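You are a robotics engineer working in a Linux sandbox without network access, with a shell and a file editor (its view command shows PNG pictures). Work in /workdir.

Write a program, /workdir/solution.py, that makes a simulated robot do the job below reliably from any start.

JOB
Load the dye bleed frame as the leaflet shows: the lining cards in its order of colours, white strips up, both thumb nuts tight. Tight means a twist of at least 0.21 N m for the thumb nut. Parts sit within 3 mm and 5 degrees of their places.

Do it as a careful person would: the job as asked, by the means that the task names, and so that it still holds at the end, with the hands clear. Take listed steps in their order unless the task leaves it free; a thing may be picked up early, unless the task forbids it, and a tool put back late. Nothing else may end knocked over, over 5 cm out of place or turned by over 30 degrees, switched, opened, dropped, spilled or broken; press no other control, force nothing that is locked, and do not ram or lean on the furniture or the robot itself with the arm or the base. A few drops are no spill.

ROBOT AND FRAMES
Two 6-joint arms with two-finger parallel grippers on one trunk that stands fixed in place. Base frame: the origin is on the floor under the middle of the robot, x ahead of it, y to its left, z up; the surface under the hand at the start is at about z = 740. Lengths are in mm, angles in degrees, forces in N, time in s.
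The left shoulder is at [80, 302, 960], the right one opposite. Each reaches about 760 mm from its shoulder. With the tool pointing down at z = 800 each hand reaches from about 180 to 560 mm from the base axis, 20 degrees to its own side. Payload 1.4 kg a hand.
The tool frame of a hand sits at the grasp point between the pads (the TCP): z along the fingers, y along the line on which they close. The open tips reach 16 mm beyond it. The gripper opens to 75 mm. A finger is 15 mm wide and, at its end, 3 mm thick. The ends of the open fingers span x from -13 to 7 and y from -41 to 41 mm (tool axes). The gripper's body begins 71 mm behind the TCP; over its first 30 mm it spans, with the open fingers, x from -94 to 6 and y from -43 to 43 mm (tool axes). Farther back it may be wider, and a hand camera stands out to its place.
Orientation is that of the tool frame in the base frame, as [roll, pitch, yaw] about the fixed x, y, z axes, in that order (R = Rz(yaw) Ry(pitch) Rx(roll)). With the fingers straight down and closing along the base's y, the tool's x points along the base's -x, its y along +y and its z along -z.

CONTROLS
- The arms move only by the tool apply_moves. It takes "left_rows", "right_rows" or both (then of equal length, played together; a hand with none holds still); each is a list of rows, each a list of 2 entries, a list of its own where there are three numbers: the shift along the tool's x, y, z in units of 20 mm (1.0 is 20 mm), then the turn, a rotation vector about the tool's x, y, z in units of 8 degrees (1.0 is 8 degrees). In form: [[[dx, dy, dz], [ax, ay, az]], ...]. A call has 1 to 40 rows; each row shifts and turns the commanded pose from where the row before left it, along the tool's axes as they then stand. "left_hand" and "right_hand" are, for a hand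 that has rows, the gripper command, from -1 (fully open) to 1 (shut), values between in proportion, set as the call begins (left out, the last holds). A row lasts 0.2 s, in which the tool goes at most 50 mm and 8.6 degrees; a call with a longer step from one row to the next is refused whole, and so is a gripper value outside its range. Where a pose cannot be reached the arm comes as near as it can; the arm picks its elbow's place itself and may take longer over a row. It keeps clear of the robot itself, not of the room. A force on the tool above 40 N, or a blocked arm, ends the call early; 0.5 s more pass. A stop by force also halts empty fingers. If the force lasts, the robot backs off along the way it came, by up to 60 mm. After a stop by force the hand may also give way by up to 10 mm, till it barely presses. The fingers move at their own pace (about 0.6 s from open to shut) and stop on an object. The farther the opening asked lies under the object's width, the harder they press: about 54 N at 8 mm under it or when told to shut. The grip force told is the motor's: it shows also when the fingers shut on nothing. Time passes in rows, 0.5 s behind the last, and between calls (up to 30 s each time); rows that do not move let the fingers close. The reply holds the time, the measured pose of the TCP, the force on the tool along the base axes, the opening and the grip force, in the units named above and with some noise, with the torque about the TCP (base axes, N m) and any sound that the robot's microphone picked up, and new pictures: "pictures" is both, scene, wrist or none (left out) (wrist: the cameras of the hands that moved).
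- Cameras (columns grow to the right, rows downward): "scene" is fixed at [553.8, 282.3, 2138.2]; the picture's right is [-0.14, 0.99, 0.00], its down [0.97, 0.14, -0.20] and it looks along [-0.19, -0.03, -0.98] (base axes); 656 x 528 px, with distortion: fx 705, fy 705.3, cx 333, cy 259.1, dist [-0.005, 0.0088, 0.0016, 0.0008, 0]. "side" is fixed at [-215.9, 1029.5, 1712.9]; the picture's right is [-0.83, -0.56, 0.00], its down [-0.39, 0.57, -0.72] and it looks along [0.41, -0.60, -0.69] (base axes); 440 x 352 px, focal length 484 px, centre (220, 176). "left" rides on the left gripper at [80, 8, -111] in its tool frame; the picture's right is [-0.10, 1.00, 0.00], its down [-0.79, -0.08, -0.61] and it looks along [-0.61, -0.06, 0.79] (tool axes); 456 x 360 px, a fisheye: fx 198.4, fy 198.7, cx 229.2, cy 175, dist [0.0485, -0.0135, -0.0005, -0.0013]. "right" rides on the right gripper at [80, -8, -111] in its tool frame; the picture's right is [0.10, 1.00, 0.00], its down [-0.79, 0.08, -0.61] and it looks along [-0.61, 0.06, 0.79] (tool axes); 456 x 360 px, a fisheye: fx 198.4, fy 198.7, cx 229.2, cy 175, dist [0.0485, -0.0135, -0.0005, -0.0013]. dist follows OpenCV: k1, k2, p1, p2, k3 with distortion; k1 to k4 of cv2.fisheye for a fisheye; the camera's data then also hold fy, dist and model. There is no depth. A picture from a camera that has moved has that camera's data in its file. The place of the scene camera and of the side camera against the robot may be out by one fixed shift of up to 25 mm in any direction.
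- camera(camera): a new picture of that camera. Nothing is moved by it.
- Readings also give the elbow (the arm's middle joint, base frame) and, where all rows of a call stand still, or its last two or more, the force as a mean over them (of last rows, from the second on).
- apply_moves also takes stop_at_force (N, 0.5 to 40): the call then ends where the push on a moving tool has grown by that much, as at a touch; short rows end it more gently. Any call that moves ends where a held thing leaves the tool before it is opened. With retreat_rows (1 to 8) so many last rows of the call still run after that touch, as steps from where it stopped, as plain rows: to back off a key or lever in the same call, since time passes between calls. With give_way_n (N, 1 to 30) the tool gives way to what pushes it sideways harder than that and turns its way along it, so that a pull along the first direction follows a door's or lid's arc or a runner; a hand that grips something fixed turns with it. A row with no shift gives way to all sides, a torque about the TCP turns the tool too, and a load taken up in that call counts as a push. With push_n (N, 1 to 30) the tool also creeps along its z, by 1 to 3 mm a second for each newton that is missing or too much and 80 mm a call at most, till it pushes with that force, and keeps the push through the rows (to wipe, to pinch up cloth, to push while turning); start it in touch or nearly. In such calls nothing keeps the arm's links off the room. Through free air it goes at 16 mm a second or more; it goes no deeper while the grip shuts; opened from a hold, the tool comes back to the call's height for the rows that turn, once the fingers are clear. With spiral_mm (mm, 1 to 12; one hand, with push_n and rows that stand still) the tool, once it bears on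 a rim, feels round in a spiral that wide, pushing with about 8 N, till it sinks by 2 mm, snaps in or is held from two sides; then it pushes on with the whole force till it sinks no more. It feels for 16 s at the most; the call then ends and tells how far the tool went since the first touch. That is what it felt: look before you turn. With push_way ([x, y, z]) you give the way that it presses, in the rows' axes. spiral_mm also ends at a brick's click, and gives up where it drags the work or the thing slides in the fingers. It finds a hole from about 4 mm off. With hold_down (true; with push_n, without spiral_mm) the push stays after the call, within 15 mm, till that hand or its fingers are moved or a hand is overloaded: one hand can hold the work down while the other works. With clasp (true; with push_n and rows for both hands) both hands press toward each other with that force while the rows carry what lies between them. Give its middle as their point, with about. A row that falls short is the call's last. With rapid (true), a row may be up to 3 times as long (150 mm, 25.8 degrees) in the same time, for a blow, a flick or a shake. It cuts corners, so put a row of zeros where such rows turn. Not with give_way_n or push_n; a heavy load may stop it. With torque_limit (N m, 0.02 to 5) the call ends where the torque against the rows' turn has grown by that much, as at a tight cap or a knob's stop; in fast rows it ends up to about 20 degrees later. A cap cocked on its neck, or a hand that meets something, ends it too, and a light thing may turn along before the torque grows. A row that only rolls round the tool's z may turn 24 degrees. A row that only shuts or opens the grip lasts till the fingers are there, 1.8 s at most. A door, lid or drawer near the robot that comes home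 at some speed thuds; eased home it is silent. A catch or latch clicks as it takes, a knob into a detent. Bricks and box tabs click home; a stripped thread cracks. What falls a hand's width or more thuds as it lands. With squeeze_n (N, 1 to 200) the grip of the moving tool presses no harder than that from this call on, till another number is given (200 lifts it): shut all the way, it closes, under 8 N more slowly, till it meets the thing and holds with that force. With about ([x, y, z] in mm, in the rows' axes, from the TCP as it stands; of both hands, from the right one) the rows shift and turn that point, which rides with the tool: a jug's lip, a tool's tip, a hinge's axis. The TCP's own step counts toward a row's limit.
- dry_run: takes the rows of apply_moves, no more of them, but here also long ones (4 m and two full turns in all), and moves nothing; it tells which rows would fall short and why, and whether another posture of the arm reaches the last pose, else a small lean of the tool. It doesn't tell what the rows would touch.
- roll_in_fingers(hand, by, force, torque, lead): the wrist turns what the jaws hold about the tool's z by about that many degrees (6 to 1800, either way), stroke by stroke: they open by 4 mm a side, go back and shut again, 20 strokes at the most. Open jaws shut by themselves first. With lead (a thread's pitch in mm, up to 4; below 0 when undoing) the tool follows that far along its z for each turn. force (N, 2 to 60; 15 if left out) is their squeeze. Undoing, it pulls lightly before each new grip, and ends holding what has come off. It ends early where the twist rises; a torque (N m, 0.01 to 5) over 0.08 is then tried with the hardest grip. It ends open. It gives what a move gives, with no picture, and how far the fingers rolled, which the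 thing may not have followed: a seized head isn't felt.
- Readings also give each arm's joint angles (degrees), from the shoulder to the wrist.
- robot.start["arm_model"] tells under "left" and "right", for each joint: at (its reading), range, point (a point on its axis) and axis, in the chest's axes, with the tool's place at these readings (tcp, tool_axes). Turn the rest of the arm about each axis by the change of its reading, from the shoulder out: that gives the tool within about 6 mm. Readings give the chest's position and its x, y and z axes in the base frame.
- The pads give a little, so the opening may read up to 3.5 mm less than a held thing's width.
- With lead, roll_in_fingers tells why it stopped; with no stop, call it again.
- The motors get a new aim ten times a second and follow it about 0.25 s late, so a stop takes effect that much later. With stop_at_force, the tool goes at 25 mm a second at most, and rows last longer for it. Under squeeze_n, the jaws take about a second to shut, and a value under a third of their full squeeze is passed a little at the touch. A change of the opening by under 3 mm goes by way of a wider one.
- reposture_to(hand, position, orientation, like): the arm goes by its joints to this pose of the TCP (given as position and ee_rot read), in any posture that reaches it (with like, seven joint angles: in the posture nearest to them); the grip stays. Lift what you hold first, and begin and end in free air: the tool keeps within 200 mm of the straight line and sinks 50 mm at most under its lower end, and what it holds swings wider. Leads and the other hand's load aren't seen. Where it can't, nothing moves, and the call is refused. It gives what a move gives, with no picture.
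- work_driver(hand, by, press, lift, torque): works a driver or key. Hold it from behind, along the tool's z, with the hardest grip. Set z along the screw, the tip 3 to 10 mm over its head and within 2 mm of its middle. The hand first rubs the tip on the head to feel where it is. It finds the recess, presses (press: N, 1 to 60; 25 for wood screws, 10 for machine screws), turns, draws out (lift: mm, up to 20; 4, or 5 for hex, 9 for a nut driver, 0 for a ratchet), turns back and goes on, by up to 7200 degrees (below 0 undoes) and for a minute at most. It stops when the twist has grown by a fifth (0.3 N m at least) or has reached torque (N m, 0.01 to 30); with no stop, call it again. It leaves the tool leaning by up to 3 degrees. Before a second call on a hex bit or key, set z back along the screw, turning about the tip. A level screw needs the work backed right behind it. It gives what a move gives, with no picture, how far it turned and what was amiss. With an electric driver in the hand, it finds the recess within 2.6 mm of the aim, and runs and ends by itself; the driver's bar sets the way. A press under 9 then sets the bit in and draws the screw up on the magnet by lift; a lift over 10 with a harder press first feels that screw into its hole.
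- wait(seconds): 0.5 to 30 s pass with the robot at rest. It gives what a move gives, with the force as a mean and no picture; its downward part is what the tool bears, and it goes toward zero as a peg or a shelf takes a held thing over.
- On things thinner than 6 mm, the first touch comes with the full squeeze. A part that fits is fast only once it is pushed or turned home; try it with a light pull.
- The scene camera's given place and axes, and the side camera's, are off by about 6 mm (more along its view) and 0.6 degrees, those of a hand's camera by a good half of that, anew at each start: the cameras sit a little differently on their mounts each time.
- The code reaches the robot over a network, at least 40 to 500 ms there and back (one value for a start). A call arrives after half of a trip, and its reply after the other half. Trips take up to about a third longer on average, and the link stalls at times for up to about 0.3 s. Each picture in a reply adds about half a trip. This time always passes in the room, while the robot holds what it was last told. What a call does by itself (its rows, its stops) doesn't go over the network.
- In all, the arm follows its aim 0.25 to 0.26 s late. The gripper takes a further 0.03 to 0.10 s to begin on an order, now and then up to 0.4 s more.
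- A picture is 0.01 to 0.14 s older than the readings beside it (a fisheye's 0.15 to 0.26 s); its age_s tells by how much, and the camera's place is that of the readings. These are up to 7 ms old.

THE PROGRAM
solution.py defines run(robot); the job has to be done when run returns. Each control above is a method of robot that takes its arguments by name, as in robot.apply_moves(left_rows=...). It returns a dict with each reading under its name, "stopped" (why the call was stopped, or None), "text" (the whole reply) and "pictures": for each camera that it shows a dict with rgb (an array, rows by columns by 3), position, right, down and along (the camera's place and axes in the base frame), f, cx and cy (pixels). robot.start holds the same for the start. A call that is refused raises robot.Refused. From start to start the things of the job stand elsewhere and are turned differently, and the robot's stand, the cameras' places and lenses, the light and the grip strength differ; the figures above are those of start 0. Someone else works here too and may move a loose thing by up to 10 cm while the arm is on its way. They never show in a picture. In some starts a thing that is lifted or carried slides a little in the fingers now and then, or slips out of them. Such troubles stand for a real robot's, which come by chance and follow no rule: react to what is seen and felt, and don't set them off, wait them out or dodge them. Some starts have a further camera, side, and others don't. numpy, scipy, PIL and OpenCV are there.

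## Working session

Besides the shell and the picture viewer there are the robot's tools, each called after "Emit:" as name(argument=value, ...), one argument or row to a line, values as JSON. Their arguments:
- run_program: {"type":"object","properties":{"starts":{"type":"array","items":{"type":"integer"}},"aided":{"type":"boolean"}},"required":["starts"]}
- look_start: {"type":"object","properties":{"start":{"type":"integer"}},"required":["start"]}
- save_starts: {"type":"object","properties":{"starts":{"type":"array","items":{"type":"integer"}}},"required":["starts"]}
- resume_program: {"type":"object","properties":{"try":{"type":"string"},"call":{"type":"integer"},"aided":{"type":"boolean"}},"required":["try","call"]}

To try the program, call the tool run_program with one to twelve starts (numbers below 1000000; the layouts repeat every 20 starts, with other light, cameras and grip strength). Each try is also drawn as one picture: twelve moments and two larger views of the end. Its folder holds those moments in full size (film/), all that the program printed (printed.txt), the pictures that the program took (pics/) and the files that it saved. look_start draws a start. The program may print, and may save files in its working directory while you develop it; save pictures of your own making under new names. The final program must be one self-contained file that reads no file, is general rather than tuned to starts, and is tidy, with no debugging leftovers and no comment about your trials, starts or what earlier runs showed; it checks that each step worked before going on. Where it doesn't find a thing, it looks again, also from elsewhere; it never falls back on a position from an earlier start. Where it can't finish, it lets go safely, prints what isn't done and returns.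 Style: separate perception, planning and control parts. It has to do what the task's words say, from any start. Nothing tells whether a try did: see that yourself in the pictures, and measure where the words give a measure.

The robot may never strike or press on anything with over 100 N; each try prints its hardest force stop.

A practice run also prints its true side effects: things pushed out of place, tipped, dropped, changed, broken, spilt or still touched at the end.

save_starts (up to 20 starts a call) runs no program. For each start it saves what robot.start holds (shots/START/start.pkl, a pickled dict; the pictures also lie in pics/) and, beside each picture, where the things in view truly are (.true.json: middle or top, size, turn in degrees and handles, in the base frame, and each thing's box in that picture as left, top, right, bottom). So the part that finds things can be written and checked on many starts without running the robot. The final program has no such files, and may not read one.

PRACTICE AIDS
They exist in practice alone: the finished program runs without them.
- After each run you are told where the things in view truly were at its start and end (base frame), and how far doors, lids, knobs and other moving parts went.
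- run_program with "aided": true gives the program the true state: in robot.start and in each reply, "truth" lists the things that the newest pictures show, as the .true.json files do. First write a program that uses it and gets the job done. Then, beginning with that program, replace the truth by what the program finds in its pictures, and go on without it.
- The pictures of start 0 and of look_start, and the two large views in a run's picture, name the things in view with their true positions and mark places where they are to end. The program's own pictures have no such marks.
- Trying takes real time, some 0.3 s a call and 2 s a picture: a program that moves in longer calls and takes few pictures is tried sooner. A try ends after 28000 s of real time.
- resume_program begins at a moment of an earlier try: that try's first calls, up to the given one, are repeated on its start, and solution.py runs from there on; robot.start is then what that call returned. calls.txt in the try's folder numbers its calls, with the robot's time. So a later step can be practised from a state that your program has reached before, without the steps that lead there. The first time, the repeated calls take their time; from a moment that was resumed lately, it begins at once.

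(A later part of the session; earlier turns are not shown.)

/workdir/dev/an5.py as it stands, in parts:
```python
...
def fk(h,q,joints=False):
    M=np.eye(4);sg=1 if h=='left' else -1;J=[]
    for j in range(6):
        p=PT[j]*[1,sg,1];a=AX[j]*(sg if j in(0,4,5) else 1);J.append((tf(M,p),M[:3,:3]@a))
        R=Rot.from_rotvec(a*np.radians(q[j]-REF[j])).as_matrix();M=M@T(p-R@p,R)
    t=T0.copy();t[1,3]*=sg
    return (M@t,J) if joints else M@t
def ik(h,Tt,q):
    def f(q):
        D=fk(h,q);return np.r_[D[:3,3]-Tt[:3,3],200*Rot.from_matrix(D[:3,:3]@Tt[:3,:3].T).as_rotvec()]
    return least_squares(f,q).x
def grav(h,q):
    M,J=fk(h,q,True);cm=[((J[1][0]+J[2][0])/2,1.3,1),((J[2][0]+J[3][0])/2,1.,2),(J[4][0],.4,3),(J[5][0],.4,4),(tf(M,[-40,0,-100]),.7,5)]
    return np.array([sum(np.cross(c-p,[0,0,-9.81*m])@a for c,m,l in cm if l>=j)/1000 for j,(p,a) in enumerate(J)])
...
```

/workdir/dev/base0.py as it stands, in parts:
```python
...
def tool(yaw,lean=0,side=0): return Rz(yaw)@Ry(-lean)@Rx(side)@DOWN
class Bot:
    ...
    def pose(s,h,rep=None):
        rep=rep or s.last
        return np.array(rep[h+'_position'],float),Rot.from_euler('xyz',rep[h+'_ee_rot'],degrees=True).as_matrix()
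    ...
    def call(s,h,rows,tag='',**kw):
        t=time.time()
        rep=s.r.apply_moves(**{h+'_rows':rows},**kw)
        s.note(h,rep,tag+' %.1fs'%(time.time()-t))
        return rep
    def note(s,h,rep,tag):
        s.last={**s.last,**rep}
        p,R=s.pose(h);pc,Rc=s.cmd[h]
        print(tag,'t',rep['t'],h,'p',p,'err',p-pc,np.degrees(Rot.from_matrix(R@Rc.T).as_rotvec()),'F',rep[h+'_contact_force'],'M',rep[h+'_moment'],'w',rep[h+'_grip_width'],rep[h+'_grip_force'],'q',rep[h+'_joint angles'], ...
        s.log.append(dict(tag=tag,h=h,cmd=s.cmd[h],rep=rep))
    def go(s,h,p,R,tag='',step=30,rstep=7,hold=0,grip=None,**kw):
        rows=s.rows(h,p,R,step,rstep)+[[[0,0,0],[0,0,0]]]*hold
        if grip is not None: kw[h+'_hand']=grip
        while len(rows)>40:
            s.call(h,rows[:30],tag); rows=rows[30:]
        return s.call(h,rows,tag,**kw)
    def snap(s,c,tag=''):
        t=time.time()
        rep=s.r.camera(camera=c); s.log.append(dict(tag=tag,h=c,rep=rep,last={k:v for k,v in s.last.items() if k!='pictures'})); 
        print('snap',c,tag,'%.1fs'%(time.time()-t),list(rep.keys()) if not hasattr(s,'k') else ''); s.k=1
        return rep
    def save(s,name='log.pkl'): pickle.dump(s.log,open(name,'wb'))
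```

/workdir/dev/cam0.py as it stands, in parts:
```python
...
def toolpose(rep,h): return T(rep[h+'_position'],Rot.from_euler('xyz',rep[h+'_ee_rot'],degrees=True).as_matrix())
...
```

View /workdir/tmp/a.png

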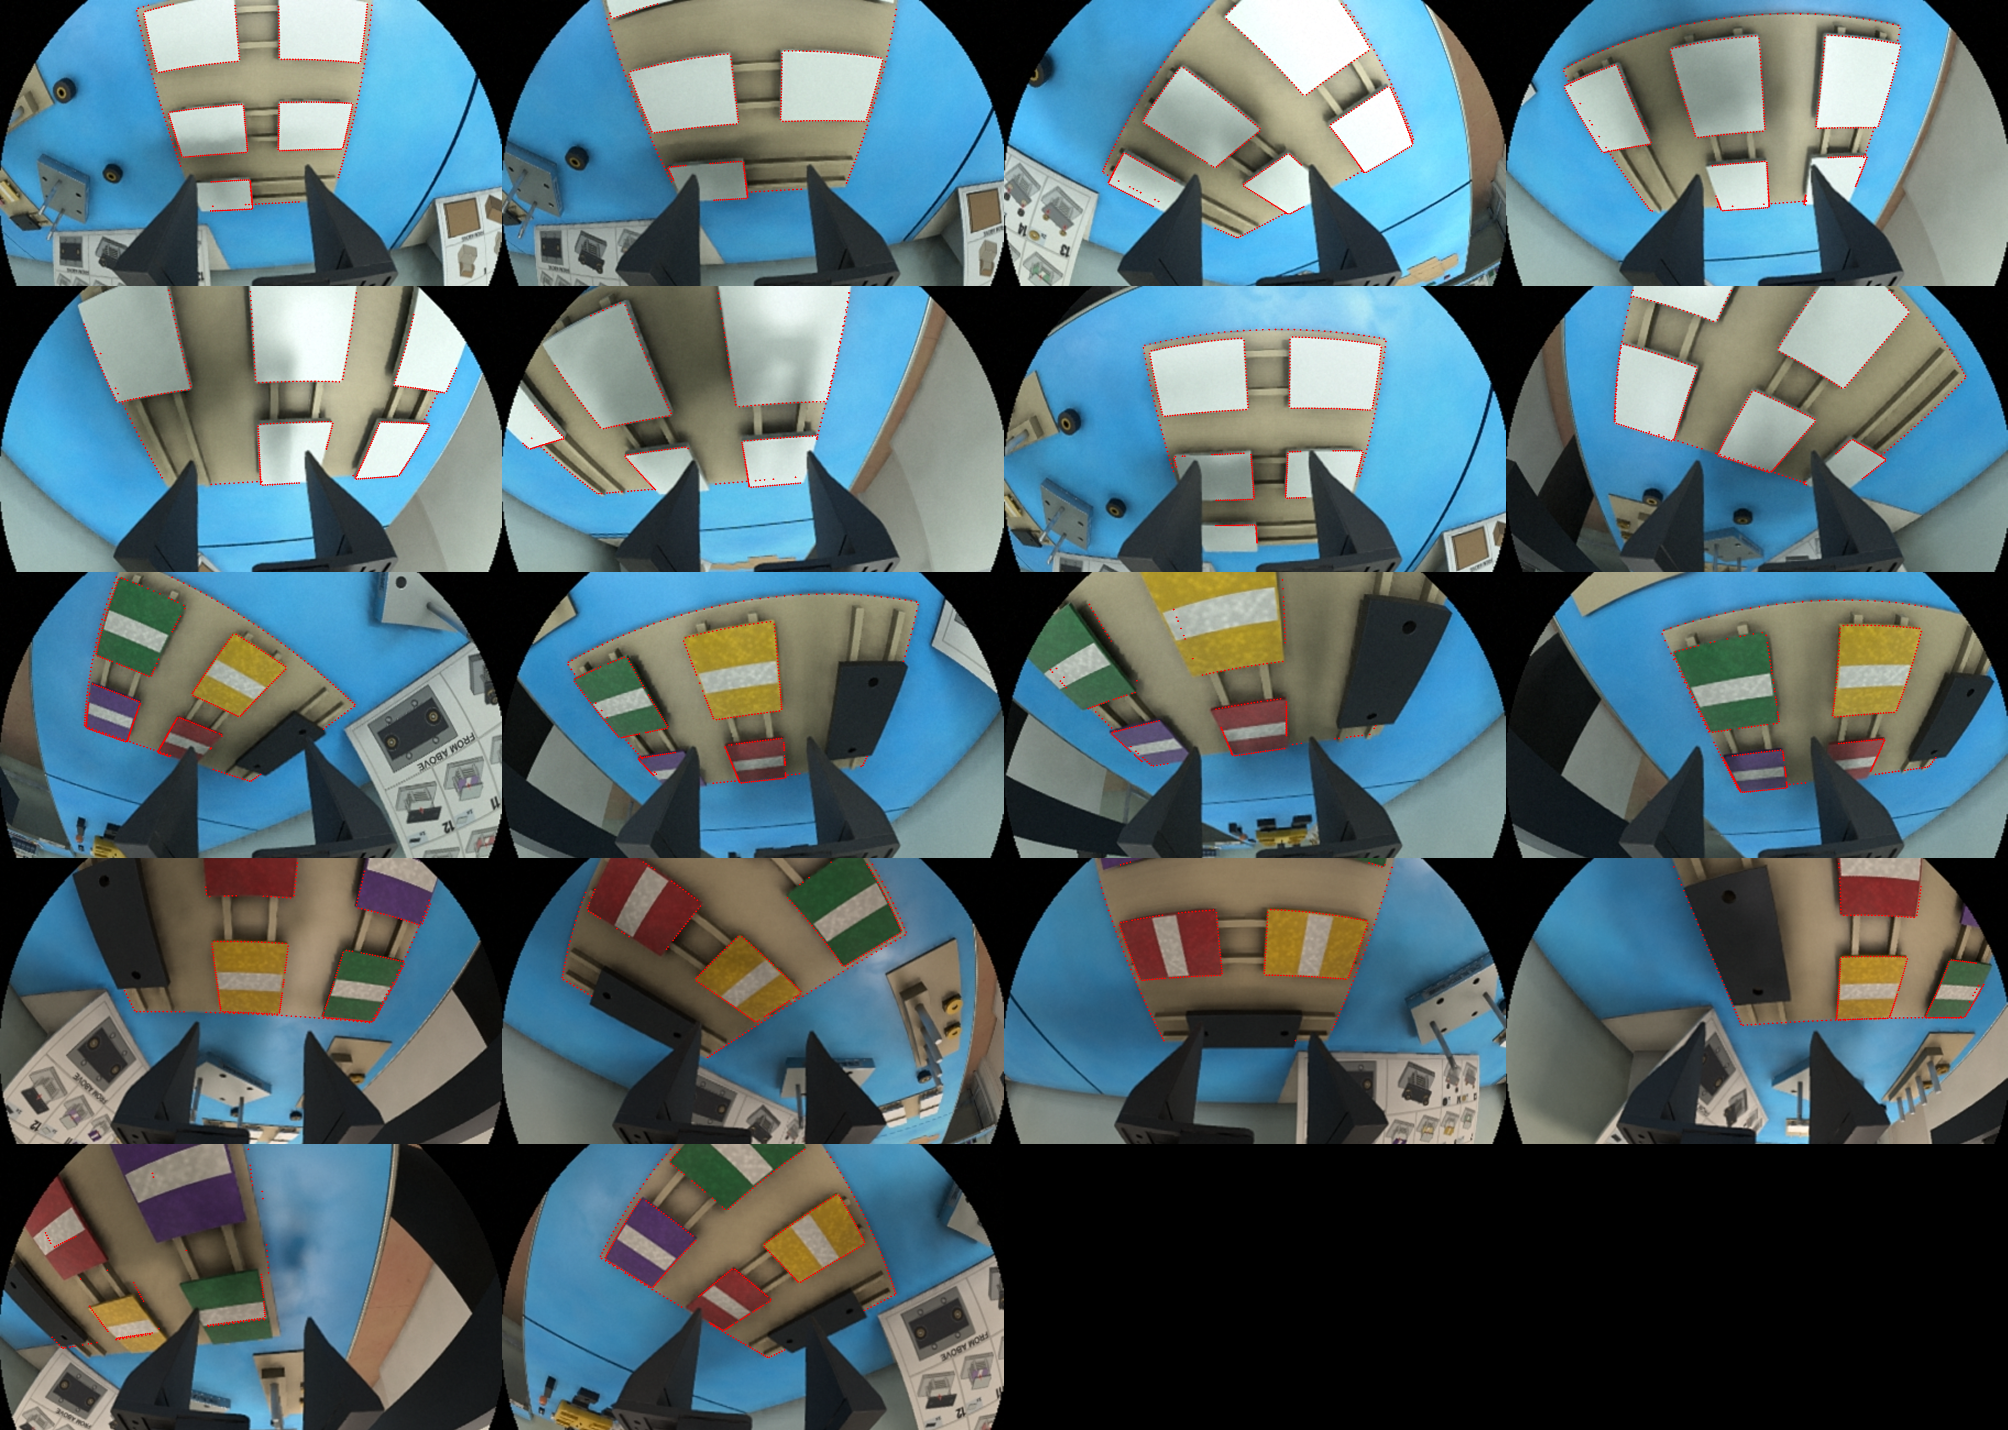

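```bash
cd /workdir && cat > dev/an6.py <<'E'
from an5 import *
import matplotlib; matplotlib.use('Agg')
E
python3 dev/an6.py 2>&1 | tail -1
cat > dev/an6.py <<'E'
from an5 import *
for run in['0','10','2']:
  L=pickle.load(open(f'/workdir/runs/005_start{run}/log.pkl','rb'))
  for h in('left','right'):
    A=[];prev=None
    for e in L:
        if e['h']!=h or 'cmd' not in e: continue
        r=e['rep'];q=ik(h,toolpose(r,h),np.delete(r[h+'_joint angles'],2));qc=ik(h,T(*e['cmd']),q)
        if abs(qc-q).max()>5: break
        M,J=fk(h,q,True);F=np.array(r[h+'_contact_force']);Mo=np.array(r[h+'_moment'])
        tau=np.array([a@(np.cross(M[:3,3]-p,F)/1000+Mo) for p,a in J])
        if prev is not None: A.append((qc-q,tau,qc-prev,grav(h,q)))
        prev=qc
    A=np.array(A);print(run,h,len(A))
    for j in range(6):
        d,t,m,g=A[:,:,j].T;big=abs(m)>2
        X=np.c_[d,g,1+0*g];c=np.linalg.lstsq(X,t,rcond=None)[0]
        X2=np.c_[np.sign(m),g,1+0*g][big];c2=np.linalg.lstsq(X2,d[big],rcond=None)[0]
        print('  j',j,'tau~d,g,1',c,'res %.3f'%np.std(t-X@c),'| lag~sign,g,1',c2,'res %.2f'%np.std(d[big]-X2@c2), 'g %.1f %.1f'%(g.min(),g.max()))
    if run=='0' and h=='left':
        for a in A[:16]: print(a[2],a[0],a[1])
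E
python3 dev/an6.py
```

```text
ModuleNotFoundError: No module named 'matplotlib'
0 left 38
  j 0 tau~d,g,1 [-0.57  0.    0.01] res 0.178 | lag~sign,g,1 [0.22 0.   0.03] res 0.13 g 0.0 0.0
  j 1 tau~d,g,1 [0.21 0.01 0.01] res 0.296 | lag~sign,g,1 [ 0.73 -0.03  0.34] res 0.36 g 5.6 11.6
  j 2 tau~d,g,1 [-0.55  0.15 -0.67] res 0.602 | lag~sign,g,1 [ 0.53 -0.08  0.08] res 0.51 g 4.4 5.4
  j 3 tau~d,g,1 [ 0.2  -0.17  0.24] res 0.493 | lag~sign,g,1 [ 0.22 -0.7   0.38] res 0.33 g 0.0 0.8
  j 4 tau~d,g,1 [-0.01  0.17  0.02] res 0.084 | lag~sign,g,1 [ 0.31 -0.21  0.05] res 0.14 g -0.2 0.2
  j 5 tau~d,g,1 [ -0.02 256.12   0.01] res 0.055 | lag~sign,g,1 [  0.33 298.34   0.  ] res 0.16 g -0.0 0.0
[ -0.14  -7.07  22.53 -30.44  -0.64   0.06] [ 0.09 -1.04  0.56 -0.42 -0.22  0.28] [-0.36 -0.06 -0.17 -0.09  0.13 -0.03]
[ 0.09  4.51 -9.01 16.12  7.94 29.05] [-0.01  0.49 -0.51  0.37  0.25  0.32] [-0.19  0.51  0.99  0.63  0.06 -0.09]
[-2.64  1.54 -2.78  5.85  5.35 27.23] [-0.21  0.39 -0.37  0.25  0.19  0.14] [-0.    0.03  0.54  0.49 -0.03 -0.1 ]
[-1.46  0.02 -0.23  7.22  2.66 29.25] [-0.34  0.46 -0.5   0.78  0.29  0.34] [ 0.04  0.06 -0.01 -0.04 -0.04  0.02]
[ -5.94   2.51  -2.82   2.04 -14.9   -5.71] [-0.22  0.6  -0.36  0.12 -0.23 -0.31] [ 0.47  0.68  0.97  0.53 -0.07 -0.07]
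[ 9.97  0.5   0.84  2.17 24.77 20.74] [ 0.09  0.9  -0.86  0.52  0.43  0.13] [-0.03 -0.23 -0.18 -0.02  0.05 -0.04]
[ -3.94   2.23  -7.78   2.05 -24.77 -59.71] [-0.18  0.84 -0.96  0.41 -0.11 -0.28] [ 0.17  0.27  0.71  0.55 -0.03 -0.01]
[  4.05   0.64   1.22  -1.87   0.   -40.95] [ 0.24  0.26  0.07 -0.02 -0.19 -0.56] [-0.2   0.04 -0.25 -0.29  0.06 -0.  ]
[ -0.12  -7.28  11.24 -16.71  -7.98 -29.22] [-0.   -0.55  0.05 -0.1  -0.37 -0.31] [-0.09 -0.34 -0.75 -0.52  0.07 -0.07]
[  2.65   1.3   -2.4    6.16  -4.94 -27.37] [ 0.37  0.7  -0.9   0.35 -0.1  -0.36] [-0.11  0.28  0.7   0.51  0.06  0.09]
[  1.37  -0.09  -0.     7.35  -2.07 -29.45] [ 0.29  0.61 -0.75  0.22 -0.2  -0.31] [-0.26  0.75  0.69  0.22  0.17  0.06]
[ 6.06  1.28 -0.76 -0.1  14.99  6.  ] [ 0.44  0.91 -0.92  0.37  0.46  0.43] [-0.67  0.23  0.86  0.68  0.19  0.11]
[-10.06   2.58  -2.59   5.74 -24.38 -21.3 ] [-0.13  0.87 -1.04  0.43 -0.25 -0.04] [ 0.36  0.57  1.47  1.1  -0.05  0.18]
[ -4.75 -14.97  13.52 -23.78   1.11  55.54] [-0.15 -0.9   0.56 -0.4   0.47  0.51] [ 0.02 -0.14 -0.58 -0.43 -0.06 -0.06]
[ 4.76  9.32 -6.67  1.86 22.64 45.79] [ 0.28  0.8  -0.52  0.2   0.44  0.07] [-0.42  0.29  1.07  0.84  0.17 -0.07]
[ 25.45 -24.1   36.62  -6.74   4.52  25.06] [ 0.4  -0.82 -0.04  0.5   0.44  0.37] [-0.14 -0.33 -0.79 -0.42  0.06  0.01]
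0 right 11
  j 0 tau~d,g,1 [-0.03  0.    0.02] res 0.298 | lag~sign,g,1 [ 0.31  0.   -0.23] res 0.20 g 0.0 0.0
  j 1 tau~d,g,1 [ 0.07  0.19 -1.72] res 0.312 | lag~sign,g,1 [ 0.61  0.03 -0.09] res 0.40 g 8.1 12.4
  j 2 tau~d,g,1 [-0.81  0.37 -1.56] res 0.475 | lag~sign,g,1 [ 0.26 -0.5   1.95] res 0.43 g 3.5 5.4
  j 3 tau~d,g,1 [ 0.25 -1.22  1.05] res 0.495 | lag~sign,g,1 [ 0.78  1.94 -0.98] res 0.57 g 0.4 1.0
  j 4 tau~d,g,1 [-0.08 -0.02 -0.03] res 0.095 | lag~sign,g,1 [ 0.54 -0.44 -0.19] res 0.12 g -0.1 0.5
  j 5 tau~d,g,1 [ -0.03 186.8   -0.01] res 0.097 | lag~sign,g,1 [   0.59 -410.76   -0.32] res 0.43 g -0.0 0.0
10 left 38
  j 0 tau~d,g,1 [-0.21  0.    0.  ] res 0.238 | lag~sign,g,1 [ 0.27  0.   -0.03] res 0.18 g 0.0 0.0
  j 1 tau~d,g,1 [ 0.26  0.02 -0.16] res 0.324 | lag~sign,g,1 [ 0.72 -0.01  0.31] res 0.34 g 5.2 11.9
  j 2 tau~d,g,1 [-0.8   0.59 -3.05] res 0.605 | lag~sign,g,1 [ 0.59  0.11 -0.87] res 0.43 g 4.4 5.5
  j 3 tau~d,g,1 [ 0.65  0.18 -0.  ] res 0.484 | lag~sign,g,1 [ 0.26 -0.57  0.38] res 0.40 g -0.1 0.8
  j 4 tau~d,g,1 [-0.11 -0.07 -0.  ] res 0.089 | lag~sign,g,1 [ 0.36 -0.46 -0.04] res 0.13 g -0.2 0.2
  j 5 tau~d,g,1 [ -0.02 272.49   0.  ] res 0.053 | lag~sign,g,1 [  0.4  115.34  -0.02] res 0.15 g -0.0 0.0
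10 right 8
  j 0 tau~d,g,1 [-0.33  0.   -0.16] res 0.248 | lag~sign,g,1 [ 0.12  0.   -0.11] res 0.11 g 0.0 0.0
  j 1 tau~d,g,1 [-0.19  0.11 -0.98] res 0.388 | lag~sign,g,1 [ 0.69 -0.01  0.46] res 0.32 g 8.1 11.9
  j 2 tau~d,g,1 [-0.58 -0.01  0.03] res 0.311 | lag~sign,g,1 [ 0.58 -0.4   1.31] res 0.49 g 3.5 5.4
  j 3 tau~d,g,1 [ 0.21 -0.75  0.81] res 0.359 | lag~sign,g,1 [ 0.4  -1.6   0.95] res 0.47 g 0.4 1.0
  j 4 tau~d,g,1 [ 0.12  0.33 -0.03] res 0.163 | lag~sign,g,1 [ 0.52  0.13 -0.2 ] res 0.08 g -0.1 0.5
  j 5 tau~d,g,1 [ -0.14 168.42   0.04] res 0.071 | lag~sign,g,1 [  0.22 674.98   0.12] res 0.29 g -0.0 0.0
2 left 38
  j 0 tau~d,g,1 [-0.29  0.    0.02] res 0.254 | lag~sign,g,1 [0.29 0.   0.03] res 0.19 g 0.0 0.0
  j 1 tau~d,g,1 [ 0.15 -0.    0.1 ] res 0.353 | lag~sign,g,1 [ 0.69  0.03 -0.01] res 0.37 g 5.8 11.9
  j 2 tau~d,g,1 [-0.73  0.08 -0.54] res 0.606 | lag~sign,g,1 [ 0.47  0.17 -1.23] res 0.45 g 4.3 5.5
  j 3 tau~d,g,1 [ 0.32 -0.54  0.28] res 0.457 | lag~sign,g,1 [0.35 0.11 0.18] res 0.44 g 0.0 0.8
  j 4 tau~d,g,1 [-0.06  0.2   0.01] res 0.098 | lag~sign,g,1 [ 0.41 -0.58  0.11] res 0.14 g -0.2 0.2
  j 5 tau~d,g,1 [ -0.05 135.32  -0.02] res 0.062 | lag~sign,g,1 [   0.4  -233.74   -0.07] res 0.22 g -0.0 0.0
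2 right 11
  j 0 tau~d,g,1 [0.15 0.   0.09] res 0.240 | lag~sign,g,1 [ 0.25  0.   -0.05] res 0.14 g 0.0 0.0
  j 1 tau~d,g,1 [ 0.15  0.18 -1.63] res 0.357 | lag~sign,g,1 [ 0.68  0.08 -0.58] res 0.45 g 8.1 12.4
  j 2 tau~d,g,1 [-0.94  0.08 -0.18] res 0.314 | lag~sign,g,1 [ 0.29 -0.78  3.32] res 0.35 g 3.5 5.4
  j 3 tau~d,g,1 [0.46 0.08 0.24] res 0.499 | lag~sign,g,1 [ 0.37 -1.31  0.94] res 0.30 g 0.4 1.0
  j 4 tau~d,g,1 [-0.03  0.07 -0.05] res 0.116 | lag~sign,g,1 [ 0.53 -0.28 -0.1 ] res 0.18 g -0.1 0.5
  j 5 tau~d,g,1 [ -0.11 178.68   0.03] res 0.087 | lag~sign,g,1 [  0.4  151.03  -0.09] res 0.24 g -0.0 0.0
```

```bash
cd /workdir && cat > dev/kin1.py <<'E'
from scipy.optimize import least_squares
def T(p=(0,0,0),R=None):
    M=np.eye(4);M[:3,3]=p
    if R is not None:M[:3,:3]=R
    return M
def tf(M,P): return np.asarray(P)@M[:3,:3].T+M[:3,3]
PT=np.array([[60,300,919.1],[80,300,960],[80,300,1224],[325,300,1284],[399,300,1323.5],[434.3,300,1284]])
AX=np.array([[0,0,-1],[0,1,0],[0,1,0],[0,1,0],[0,0,1],[-1,0,0.]]);REF=np.array([0,0,90,0,90,0.])
T0=T([565.3,300,1240],np.array([[0,0,1],[0,1,0],[-1,0,0.]]))
def fk(h,q):
    M=np.eye(4);sg=1 if h=='left' else -1
    for j in range(6):
        p=PT[j]*[1,sg,1];a=AX[j]*(sg if j in(0,4,5) else 1)
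        R=Rot.from_rotvec(a*np.radians(q[j]-REF[j])).as_matrix();M=M@T(p-R@p,R)
    t=T0.copy();t[1,3]*=sg
    return M@t
def ik(h,Tt,q):
    def f(q):
        D=fk(h,q);return np.r_[D[:3,3]-Tt[:3,3],200*Rot.from_matrix(D[:3,:3]@Tt[:3,:3].T).as_rotvec()]
    return least_squares(f,q).x
def qread(b,h):
    p,R=b.pose(h);return ik(h,T(p,R),np.delete(b.last[h+'_joint angles'],2))
def goq(b,h,q,tag='',**kw):
    M=fk(h,q);b.go(h,M[:3,3],M[:3,:3],tag,**kw)
E
cat > dev/e3.py <<'E'
def run(robot):
    b=Bot(robot); h='left'; out=open('out.txt','w')
    T_={}
    for t in robot.start['truth']: T_.setdefault(t['name'],[]).append(t)
    B=np.array(T_['frame base'][0]['centre'][:2]); 
    b.go('right',[330,-330,950],tool(0),'park')
    b.go(h,[480,300,880],tool(20,20),'a')
    q0=ik(h,T(*b.cmd[h]),qread(b,h))
    for d in [2,1.6,1.2,.8,.4,0,-.4,-.8,-1.2,-1.6,-2,-2,-2,-1.5,-1,-.5,0,0,.5,1,1.2,1.4,1.6,1.6,0,0,0,-1.6,0,1,-1,.7,-.7,0,0]:
        goq(b,h,q0+d,'j');print(d,qread(b,h)-q0,b.last[h+'_contact_force'],b.last[h+'_moment'],b.last['t'],file=out)
    r=robot.wait(seconds=10);b.note(h,r,'wait');print('wait',qread(b,h)-q0,file=out)
    # close-ups
    def cam(xyz,yaw,lean,d,tag):
        R=tool(yaw,lean);c=np.array([80.5,8,-111.5])+d*np.array([-.45,-.05,.89])
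        b.go(h,np.array(xyz)-R@c,R,tag,hold=1,pictures='wrist')
    b.go(h,[470,318,900],tool(-13,20),'a')
    cam([446,328,810],-13,25,115,'stud');cam([446,328,815],-13,50,130,'stud')
    b.go(h,[420,300,900],tool(0,20),'a')
    cam([446,140,750],0,20,140,'nut');cam([446,140,750],-30,45,170,'nut')
    cam([320,206,790],0,20,130,'pins');cam([320,206,780],0,50,170,'pins');cam([280,190,753],0,0,180,'pins')
    # touch
    b.go(h,[400,400,860],tool(0,0),'a',grip=1)
    b.go(h,[430,410,790],tool(0,20),'a',hold=3,pictures='wrist')
    for f in(3,6):
        b.go(h,[430,410,735],tool(0,20),'touch',step=3,stop_at_force=f,pictures='wrist');print(b.last['text'],file=out)
        b.call(h,[[[0,0,0],[0,0,0]]]*3,'after',pictures='wrist')
        b.go(h,[430,410,765],tool(0,20),'back',step=10,hold=3)
        b.cmd[h]=(b.pose(h)[0],b.cmd[h][1])
        b.go(h,[430,410,790],tool(0,20),'back',step=10,hold=3)
    for z in range(770,735,-3): b.go(h,[430,410,z],tool(0,20),'press',step=10,hold=3)
    b.snap(h,'pressed')
    b.go(h,[430,410,800],tool(0,20),'back',step=10,hold=3)
    b.save()
    print('\n'*1500)
E
cat dev/base0.py dev/kin1.py dev/e3.py > solution.py
```

```text
(no output)
```

Emit:
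run_program(
  starts=[0],
  aided=true,
)

```text
start 0: the program ran to its end; ended at 98 s after 71 calls; force stops 0; side effects: bp pin1 is still touched; picture: runs/006_start0/film.png
truly, at the start (base frame, mm): frame base middle [488.0, 318.0, 783.0], turned -13.0 degrees; red lining card middle [415.0, -114.0, 753.0], turned -87.0 degrees; acrylic plate middle [337.0, 470.0, 755.0], turned -69.0 degrees; green lining card middle [309.0, -9.0, 753.0], turned -87.0 degrees; acrylic plate middle [298.0, 573.0, 755.0], turned -69.0 degrees; yellow lining card middle [409.0, -4.0, 753.0], turned -87.0 degrees; acrylic plate middle [431.0, 506.0, 755.0], turned -69.0 degrees; acrylic plate middle [524.0, 541.0, 755.0], turned -69.0 degrees; purple lining card middle [315.0, -119.0, 753.0], turned -87.0 degrees; guide pin middle [322.0, 250.0, 774.0], turned -94.0 degrees; guide pin middle [320.0, 206.0, 774.0], turned -94.0 degrees; guide pin middle [317.0, 162.0, 774.0], turned -94.0 degrees; acrylic plate middle [392.0, 609.0, 755.0], turned -69.0 degrees; guide pin middle [314.0, 118.0, 774.0], turned -94.0 degrees; brass washer middle [273.0, 217.0, 753.0], turned -94.0 degrees; brass washer middle [270.0, 157.0, 753.0], turned -94.0 degrees
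truly, at the end (base frame, mm): frame base middle [488.0, 318.0, 783.0], turned -13.0 degrees; red lining card middle [415.0, -114.0, 753.0], turned -87.0 degrees; acrylic plate middle [337.0, 470.0, 755.0], turned -69.0 degrees; green lining card middle [309.0, -9.0, 753.0], turned -87.0 degrees; acrylic plate middle [298.0, 573.0, 755.0], turned -69.0 degrees; yellow lining card middle [409.0, -4.0, 753.0], turned -87.0 degrees; acrylic plate middle [431.0, 506.0, 755.0], turned -69.0 degrees; acrylic plate middle [524.0, 541.0, 755.0], turned -69.0 degrees; purple lining card middle [315.0, -119.0, 753.0], turned -87.0 degrees; guide pin middle [379.0, 342.0, 774.0], turned -106.0 degrees; guide pin middle [448.0, 413.0, 790.0], turned -95.0 degrees; guide pin middle [372.0, 255.0, 774.0], turned -83.0 degrees; acrylic plate middle [392.0, 609.0, 755.0], turned -69.0 degrees; guide pin middle [369.0, 211.0, 774.0], turned -84.0 degrees; brass washer middle [328.0, 309.0, 753.0], turned -94.0 degrees; brass washer middle [324.0, 249.0, 753.0], turned -95.0 degrees
t 91.1 left p [422.1 411.3 791.5] err [-7.9  1.3 45.5] [ 0.38 17.5   0.18] F [0.5, -0.5, 17.4] M [-0.02, -0.2, -0.02] w 9.0 54.5 q [-15.4, 40.7, 0.0, 93.2, 43.6, 89.8, -15.3] 
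press 0.9s t 92.5 left p [420.8 411.2 791. ] err [-9.2  1.2 48. ] [ 0.38 17.7   0.18] F [-0.5, -0.5, 17.2] M [-0.02, -0.25, -0.01] w 9.0 53.8 q [-15.5, 40.7, 0.0, 93.4, 43.5, 89.8, -15.4] 
press 0.9s t 93.9 left p [411.3 413.2 769.1] err [-18.7   3.2  29.1] [ 0.41 19.3   0.59] F [-0.7, 0.0, 6.2] M [0.03, -0.13, 0.07] w 8.8 54.5 q [-15.9, 43.1, 0.0, 95.2, 40.9, 90.3, -15.4] 
press 1.2s t 95.3 left p [408.8 413.1 763.1] err [-21.2   3.1  26.1] [ 0.51 19.4   0.6 ] F [-1.4, -0.9, 5.2] M [0.03, -0.13, 0.07] w 8.8 54.4 q [-15.9, 43.4, 0.0, 96.3, 39.6, 90.4, -15.4] 
snap left pressed 0.6s ['stopped', 'text', 'taken', 'truth', 'pictures']
back 1.8s t 98.0 left p [422.9 412.3 800.9] err [-7.1  2.3  0.9] [-0.22 21.1   0.07] F [-0.4, 0.8, -1.7] M [0.03, 0.0, -0.01] w 8.8 54.4 q [-15.4, 43.2, 0.0, 86.9, 50.9, 90.1, -15.3]
```

```bash
cd /workdir; d=$(ls -d runs/*_start0 | tail -1); echo $d; grep -v -E '^(right|chest|left_(elbow|joint|grip))' $d/out.txt | cut -c1-200; grep -E '^(a |touch|after|back|press)' $d/printed.txt | tail -26 | sed 's/ q \[.*\]//; s/ w .* / /' | cut -c1-170
```

```text
runs/006_start0
2 [1.88 1.34 1.87 1.1  1.89 1.92] [0.6, 0.7, 0.9] [-0.04, -0.01, -0.01] 6.0
1.6 [1.63 1.4  1.74 1.35 1.8  1.88] [-1.9, -0.6, -0.2] [-0.01, -0.04, 0.01] 6.8
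1.2 [1.36 1.3  1.88 1.02 1.42 1.31] [-1.4, -0.9, -0.5] [0.03, 0.0, 0.01] 7.6
0.8 [0.89 1.3  1.62 0.88 1.27 1.  ] [-2.1, -0.5, -1.4] [0.0, 0.01, 0.02] 8.4
0.4 [0.56 1.05 1.25 0.49 0.58 0.57] [1.7, -0.2, 0.0] [0.0, 0.05, 0.0] 9.2
0 [0.28 0.83 0.73 0.21 0.17 0.38] [-1.0, -0.4, -0.6] [0.0, 0.01, 0.05] 10.1
-0.4 [ 0.01  0.44 -0.11 -0.07  0.15 -0.15] [3.5, -0.4, -0.5] [0.01, 0.05, 0.04] 11.0
-0.8 [-0.66  0.18 -0.8  -0.09 -0.52 -0.42] [-1.1, -0.3, -1.3] [0.0, -0.01, 0.01] 11.8
-1.2 [-0.97 -0.2  -0.93 -0.59 -0.69 -1.03] [-0.6, -0.9, -0.6] [0.01, 0.01, 0.02] 12.6
-1.6 [-1.51 -0.96 -1.02 -1.18 -1.51 -1.51] [2.8, 0.4, -0.4] [0.07, 0.02, 0.04] 13.4
-2 [-1.94 -1.5  -1.16 -1.55 -1.53 -1.77] [-0.9, 0.2, -0.9] [-0.01, -0.01, 0.05] 14.2
-2 [-1.95 -1.48 -1.21 -1.52 -1.54 -1.78] [0.2, -0.6, -1.6] [0.05, 0.02, 0.02] 15.0
-2 [-1.94 -1.55 -1.12 -1.64 -1.5  -1.78] [1.1, -0.2, -1.0] [0.01, 0.02, 0.02] 15.8
-1.5 [-1.67 -1.54 -1.09 -1.66 -1.4  -1.53] [1.8, 0.6, 1.0] [-0.03, 0.06, -0.02] 16.6
-1 [-1.17 -1.56 -0.72 -1.51 -1.16 -1.28] [1.2, 0.5, 0.2] [0.0, 0.02, 0.01] 17.4
-0.5 [-0.84 -1.44 -0.45 -0.76 -0.88 -0.83] [-0.9, 1.3, 0.0] [0.01, -0.04, -0.05] 18.2
0 [-0.2  -0.58  0.04 -0.5  -0.23 -0.04] [-1.7, -0.1, 0.2] [-0.02, -0.04, -0.02] 19.0
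0 [-0.2  -0.58  0.04 -0.5  -0.23 -0.04] [-0.9, 0.2, 0.0] [0.03, 0.0, -0.03] 19.8
0.5 [ 0.2  -0.23  0.73 -0.21  0.21  0.03] [-1.7, 0.0, 0.5] [0.0, -0.01, -0.01] 20.6
1 [0.81 0.44 0.78 0.5  0.87 0.79] [-0.4, 0.5, 0.6] [0.01, 0.0, -0.03] 21.4
1.2 [0.86 0.67 1.36 0.76 0.85 0.76] [-2.3, 1.2, -0.3] [0.0, -0.02, 0.01] 22.2
1.4 [1.04 0.65 1.47 0.81 0.94 0.85] [0.5, 0.7, 0.7] [-0.02, -0.02, -0.02] 23.0
1.6 [1.16 0.97 1.48 1.17 1.02 1.33] [-1.5, 0.2, 0.4] [-0.02, -0.01, 0.01] 23.8
1.6 [1.16 0.95 1.52 1.16 1.02 1.33] [0.3, 0.1, 0.6] [0.01, 0.01, -0.04] 24.7
0 [0.32 0.85 0.27 0.57 0.22 0.12] [-2.0, -0.5, -1.1] [-0.01, -0.01, 0.02] 25.5
0 [0.29 0.87 0.17 0.65 0.22 0.1 ] [-0.5, -0.5, -1.0] [0.0, 0.04, 0.0] 26.3
0 [0.3  0.87 0.16 0.66 0.25 0.19] [-0.6, -0.2, -1.2] [-0.06, 0.01, 0.03] 27.1
-1.6 [-1.33 -0.44 -1.39 -0.93 -1.28 -1.39] [2.3, -0.4, -0.9] [0.02, 0.06, 0.01] 27.9
0 [-0.11 -0.59 -0.47 -0.19 -0.23  0.02] [-1.7, 0.7, 0.5] [-0.01, -0.02, -0.03] 28.8
1 [0.87 0.34 0.49 0.72 0.7  1.01] [0.0, 0.4, 0.8] [0.0, 0.0, 0.01] 29.8
-1 [-0.75  0.1  -1.13  0.12 -0.77 -0.72] [1.6, -0.1, -0.4] [0.0, 0.04, 0.01] 31.0
0.7 [0.35 0.15 0.07 0.43 0.6  0.32] [1.2, -0.2, 0.8] [0.0, 0.0, -0.03] 31.9
-0.7 [-0.38  0.11 -0.31 -0.12 -0.31 -0.58] [1.4, -0.6, -0.5] [0.0, 0.03, 0.02] 32.6
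0 [-0.33  0.12 -0.21 -0.23 -0.29 -0.53] [2.1, -0.6, 1.3] [0.0, 0.01, -0.05] 33.4
0 [-0.33  0.18 -0.31 -0.09 -0.33 -0.52] [1.6, -0.3, 1.2] [0.0, 0.0, -0.02] 34.3
wait [-0.3   0.07 -0.08 -0.21 -0.32 -0.49]
t: 66.9
left_position: [427.2, 402.1, 794.6]
left_ee_rot: [-179.7, -0.3, -180.0]
left_contact_force: [-0.1, 0.6, 0.6]
left_moment: [-0.03, 0.02, -0.01]
left joints allow a turn about the tool's z of: [100.0, -130.0]
stopped in row 3 (left hand): the force on the tool changed by as much as was asked; the commanded pose now lies on the row's line, as far along as the tool got
t: 73.3
left_position: [422.8, 407.7, 794.6]
left_ee_rot: [-179.7, 0.0, -179.9]
left_contact_force: [0.8, 0.0, 0.2]
left_moment: [0.0, 0.01, 0.0]
left joints allow a turn about the tool's z of: [100.0, -140.0]
stopped in row 5 (left hand): the force on the tool changed by as much as was asked; the commanded pose now lies on the row's line, as far along as the tool got
a 0.8s t 5.0 left p [475.1 301.4 881.3] err [-4.9  1.4  1.3] [-0.19  0.25 -0.23] F [-0.1, -0.2, 0.4] M [-0.03, 0.03, -0.05] 
a 1.0s t 46.5 left p [469.8 316.8 893.7] err [-0.2 -1.2 -6.3] [0.13 0.59 0.4 ] F [0.5, 0.0, -0.9] M [0.0, -0.02, 0.02] 
a 0.8s t 51.1 left p [419.5 302.1 900. ] err [-0.5  2.1  0. ] [-0.09 -0.2  -0.43] F [-3.7, 0.6, -1.2] M [-0.02, -0.03, -0.03] 
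a 2.7s t 63.8 left p [436.2 397.2 827.4] err [ 36.2  -2.8 -32.6] [-0.01 15.4   0.1 ] F [-3.1, -0.2, -0.6] M [0.0, -0.04, 0.04] 
a 2.6s t 65.6 left p [429.3 403.1 792. ] err [-0.7 -6.9  2. ] [-0.3  19.8  -0.05] F [-1.9, -1.8, 19.3] M [-0.05, -0.05, 0.02] 
touch 1.5s t 66.9 left p [427.2 402.1 794.6] err [-2.8 -7.9 59.6] [-0.3  20.3  -0.05] F [-0.1, 0.6, 0.6] M [-0.03, 0.02, -0.01] got
after 1.4s t 68.1 left p [429.3 402.9 794.3] err [-0.7 -7.1 59.3] [-0.2  19.8  -0.04] F [0.1, 0.6, 0.7] M [-0.02, 0.06, -0.02] 
back 1.3s t 70.0 left p [437.2 403.5 815.2] err [ 7.2 -6.5 50.2] [-0.28 20.2  -0.15] F [-1.0, -0.3, -0.8] M [0.01, -0.03, -0.01] 
back 1.7s t 71.8 left p [423.8 407.9 795.1] err [-6.2 -2.1  5.1] [-0.51 20.6   0.01] F [3.6, 1.0, 0.7] M [-0.01, 0.01, 0.03] 
touch 1.7s t 73.3 left p [422.8 407.7 794.6] err [-7.2 -2.3 59.6] [-0.31 20.    0.05] F [0.8, 0.0, 0.2] M [0.0, 0.01, 0.0] got
after 1.5s t 74.5 left p [422.6 407.9 794.6] err [-7.4 -2.1 59.6] [-0.31 20.1   0.05] F [-1.1, -0.9, 1.4] M [-0.01, 0.0, 0.01] 
back 1.3s t 76.4 left p [430.5 409.1 816.1] err [ 0.5 -0.9 51.1] [-0.41 20.5   0.03] F [-2.0, -0.2, -0.8] M [-0.01, 0.01, 0.0] 
back 1.7s t 78.2 left p [426.3 409.6 799.5] err [-3.7 -0.4  9.5] [-0.23 19.7   0.16] F [1.6, 1.3, 0.3] M [-0.01, 0.0, 0.02] 
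press 1.2s t 79.8 left p [423.5 409.9 793.4] err [-6.5 -0.1 23.4] [-0.02 18.9   0.1 ] F [2.2, 0.2, 7.9] M [-0.03, -0.13, 0.02] 
press 1.0s t 81.2 left p [423.2 410.  793.1] err [-6.8  0.  26.1] [ 0.08 18.6   0.12] F [1.5, 0.2, 8.4] M [0.02, -0.13, 0.01] 
press 1.1s t 82.6 left p [423.  410.1 792.9] err [-7.   0.1 28.9] [ 0.08 18.4   0.12] F [2.1, -0.6, 10.0] M [-0.02, -0.13, 0.01] 
press 1.3s t 84.0 left p [422.8 410.2 792.7] err [-7.2  0.2 31.7] [ 0.18 18.3   0.14] F [2.0, -0.2, 10.8] M [-0.03, -0.18, 0.03] 
press 1.0s t 85.4 left p [422.6 410.3 792.5] err [-7.4  0.3 34.5] [ 0.18 18.1   0.14] F [1.5, -0.5, 10.9] M [-0.06, -0.15, 0.01] 
press 1.0s t 86.8 left p [422.6 410.5 792.2] err [-7.4  0.5 37.2] [ 0.28 18.    0.16] F [0.4, -0.7, 13.3] M [-0.04, -0.14, -0.01] 
press 1.1s t 88.3 left p [422.4 410.6 792.2] err [-7.6  0.6 40.2] [ 0.28 17.8   0.16] F [1.2, -1.1, 15.1] M [-0.03, -0.22, 0.0] 
press 1.4s t 89.7 left p [422.3 410.8 791.9] err [-7.7  0.8 42.9] [ 0.38 17.6   0.18] F [0.3, -0.6, 15.4] M [-0.01, -0.17, -0.01] 
press 1.0s t 91.1 left p [422.1 411.3 791.5] err [-7.9  1.3 45.5] [ 0.38 17.5   0.18] F [0.5, -0.5, 17.4] M [-0.02, -0.2, -0.02] 
press 0.9s t 92.5 left p [420.8 411.2 791. ] err [-9.2  1.2 48. ] [ 0.38 17.7   0.18] F [-0.5, -0.5, 17.2] M [-0.02, -0.25, -0.01] 
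press 0.9s t 93.9 left p [411.3 413.2 769.1] err [-18.7   3.2  29.1] [ 0.41 19.3   0.59] F [-0.7, 0.0, 6.2] M [0.03, -0.13, 0.07] 
press 1.2s t 95.3 left p [408.8 413.1 763.1] err [-21.2   3.1  26.1] [ 0.51 19.4   0.6 ] F [-1.4, -0.9, 5.2] M [0.03, -0.13, 0.07] 
back 1.8s t 98.0 left p [422.9 412.3 800.9] err [-7.1  2.3  0.9] [-0.22 21.1   0.07] F [-0.4, 0.8, -1.7] M [0.03, 0.0, -0.01] 
```

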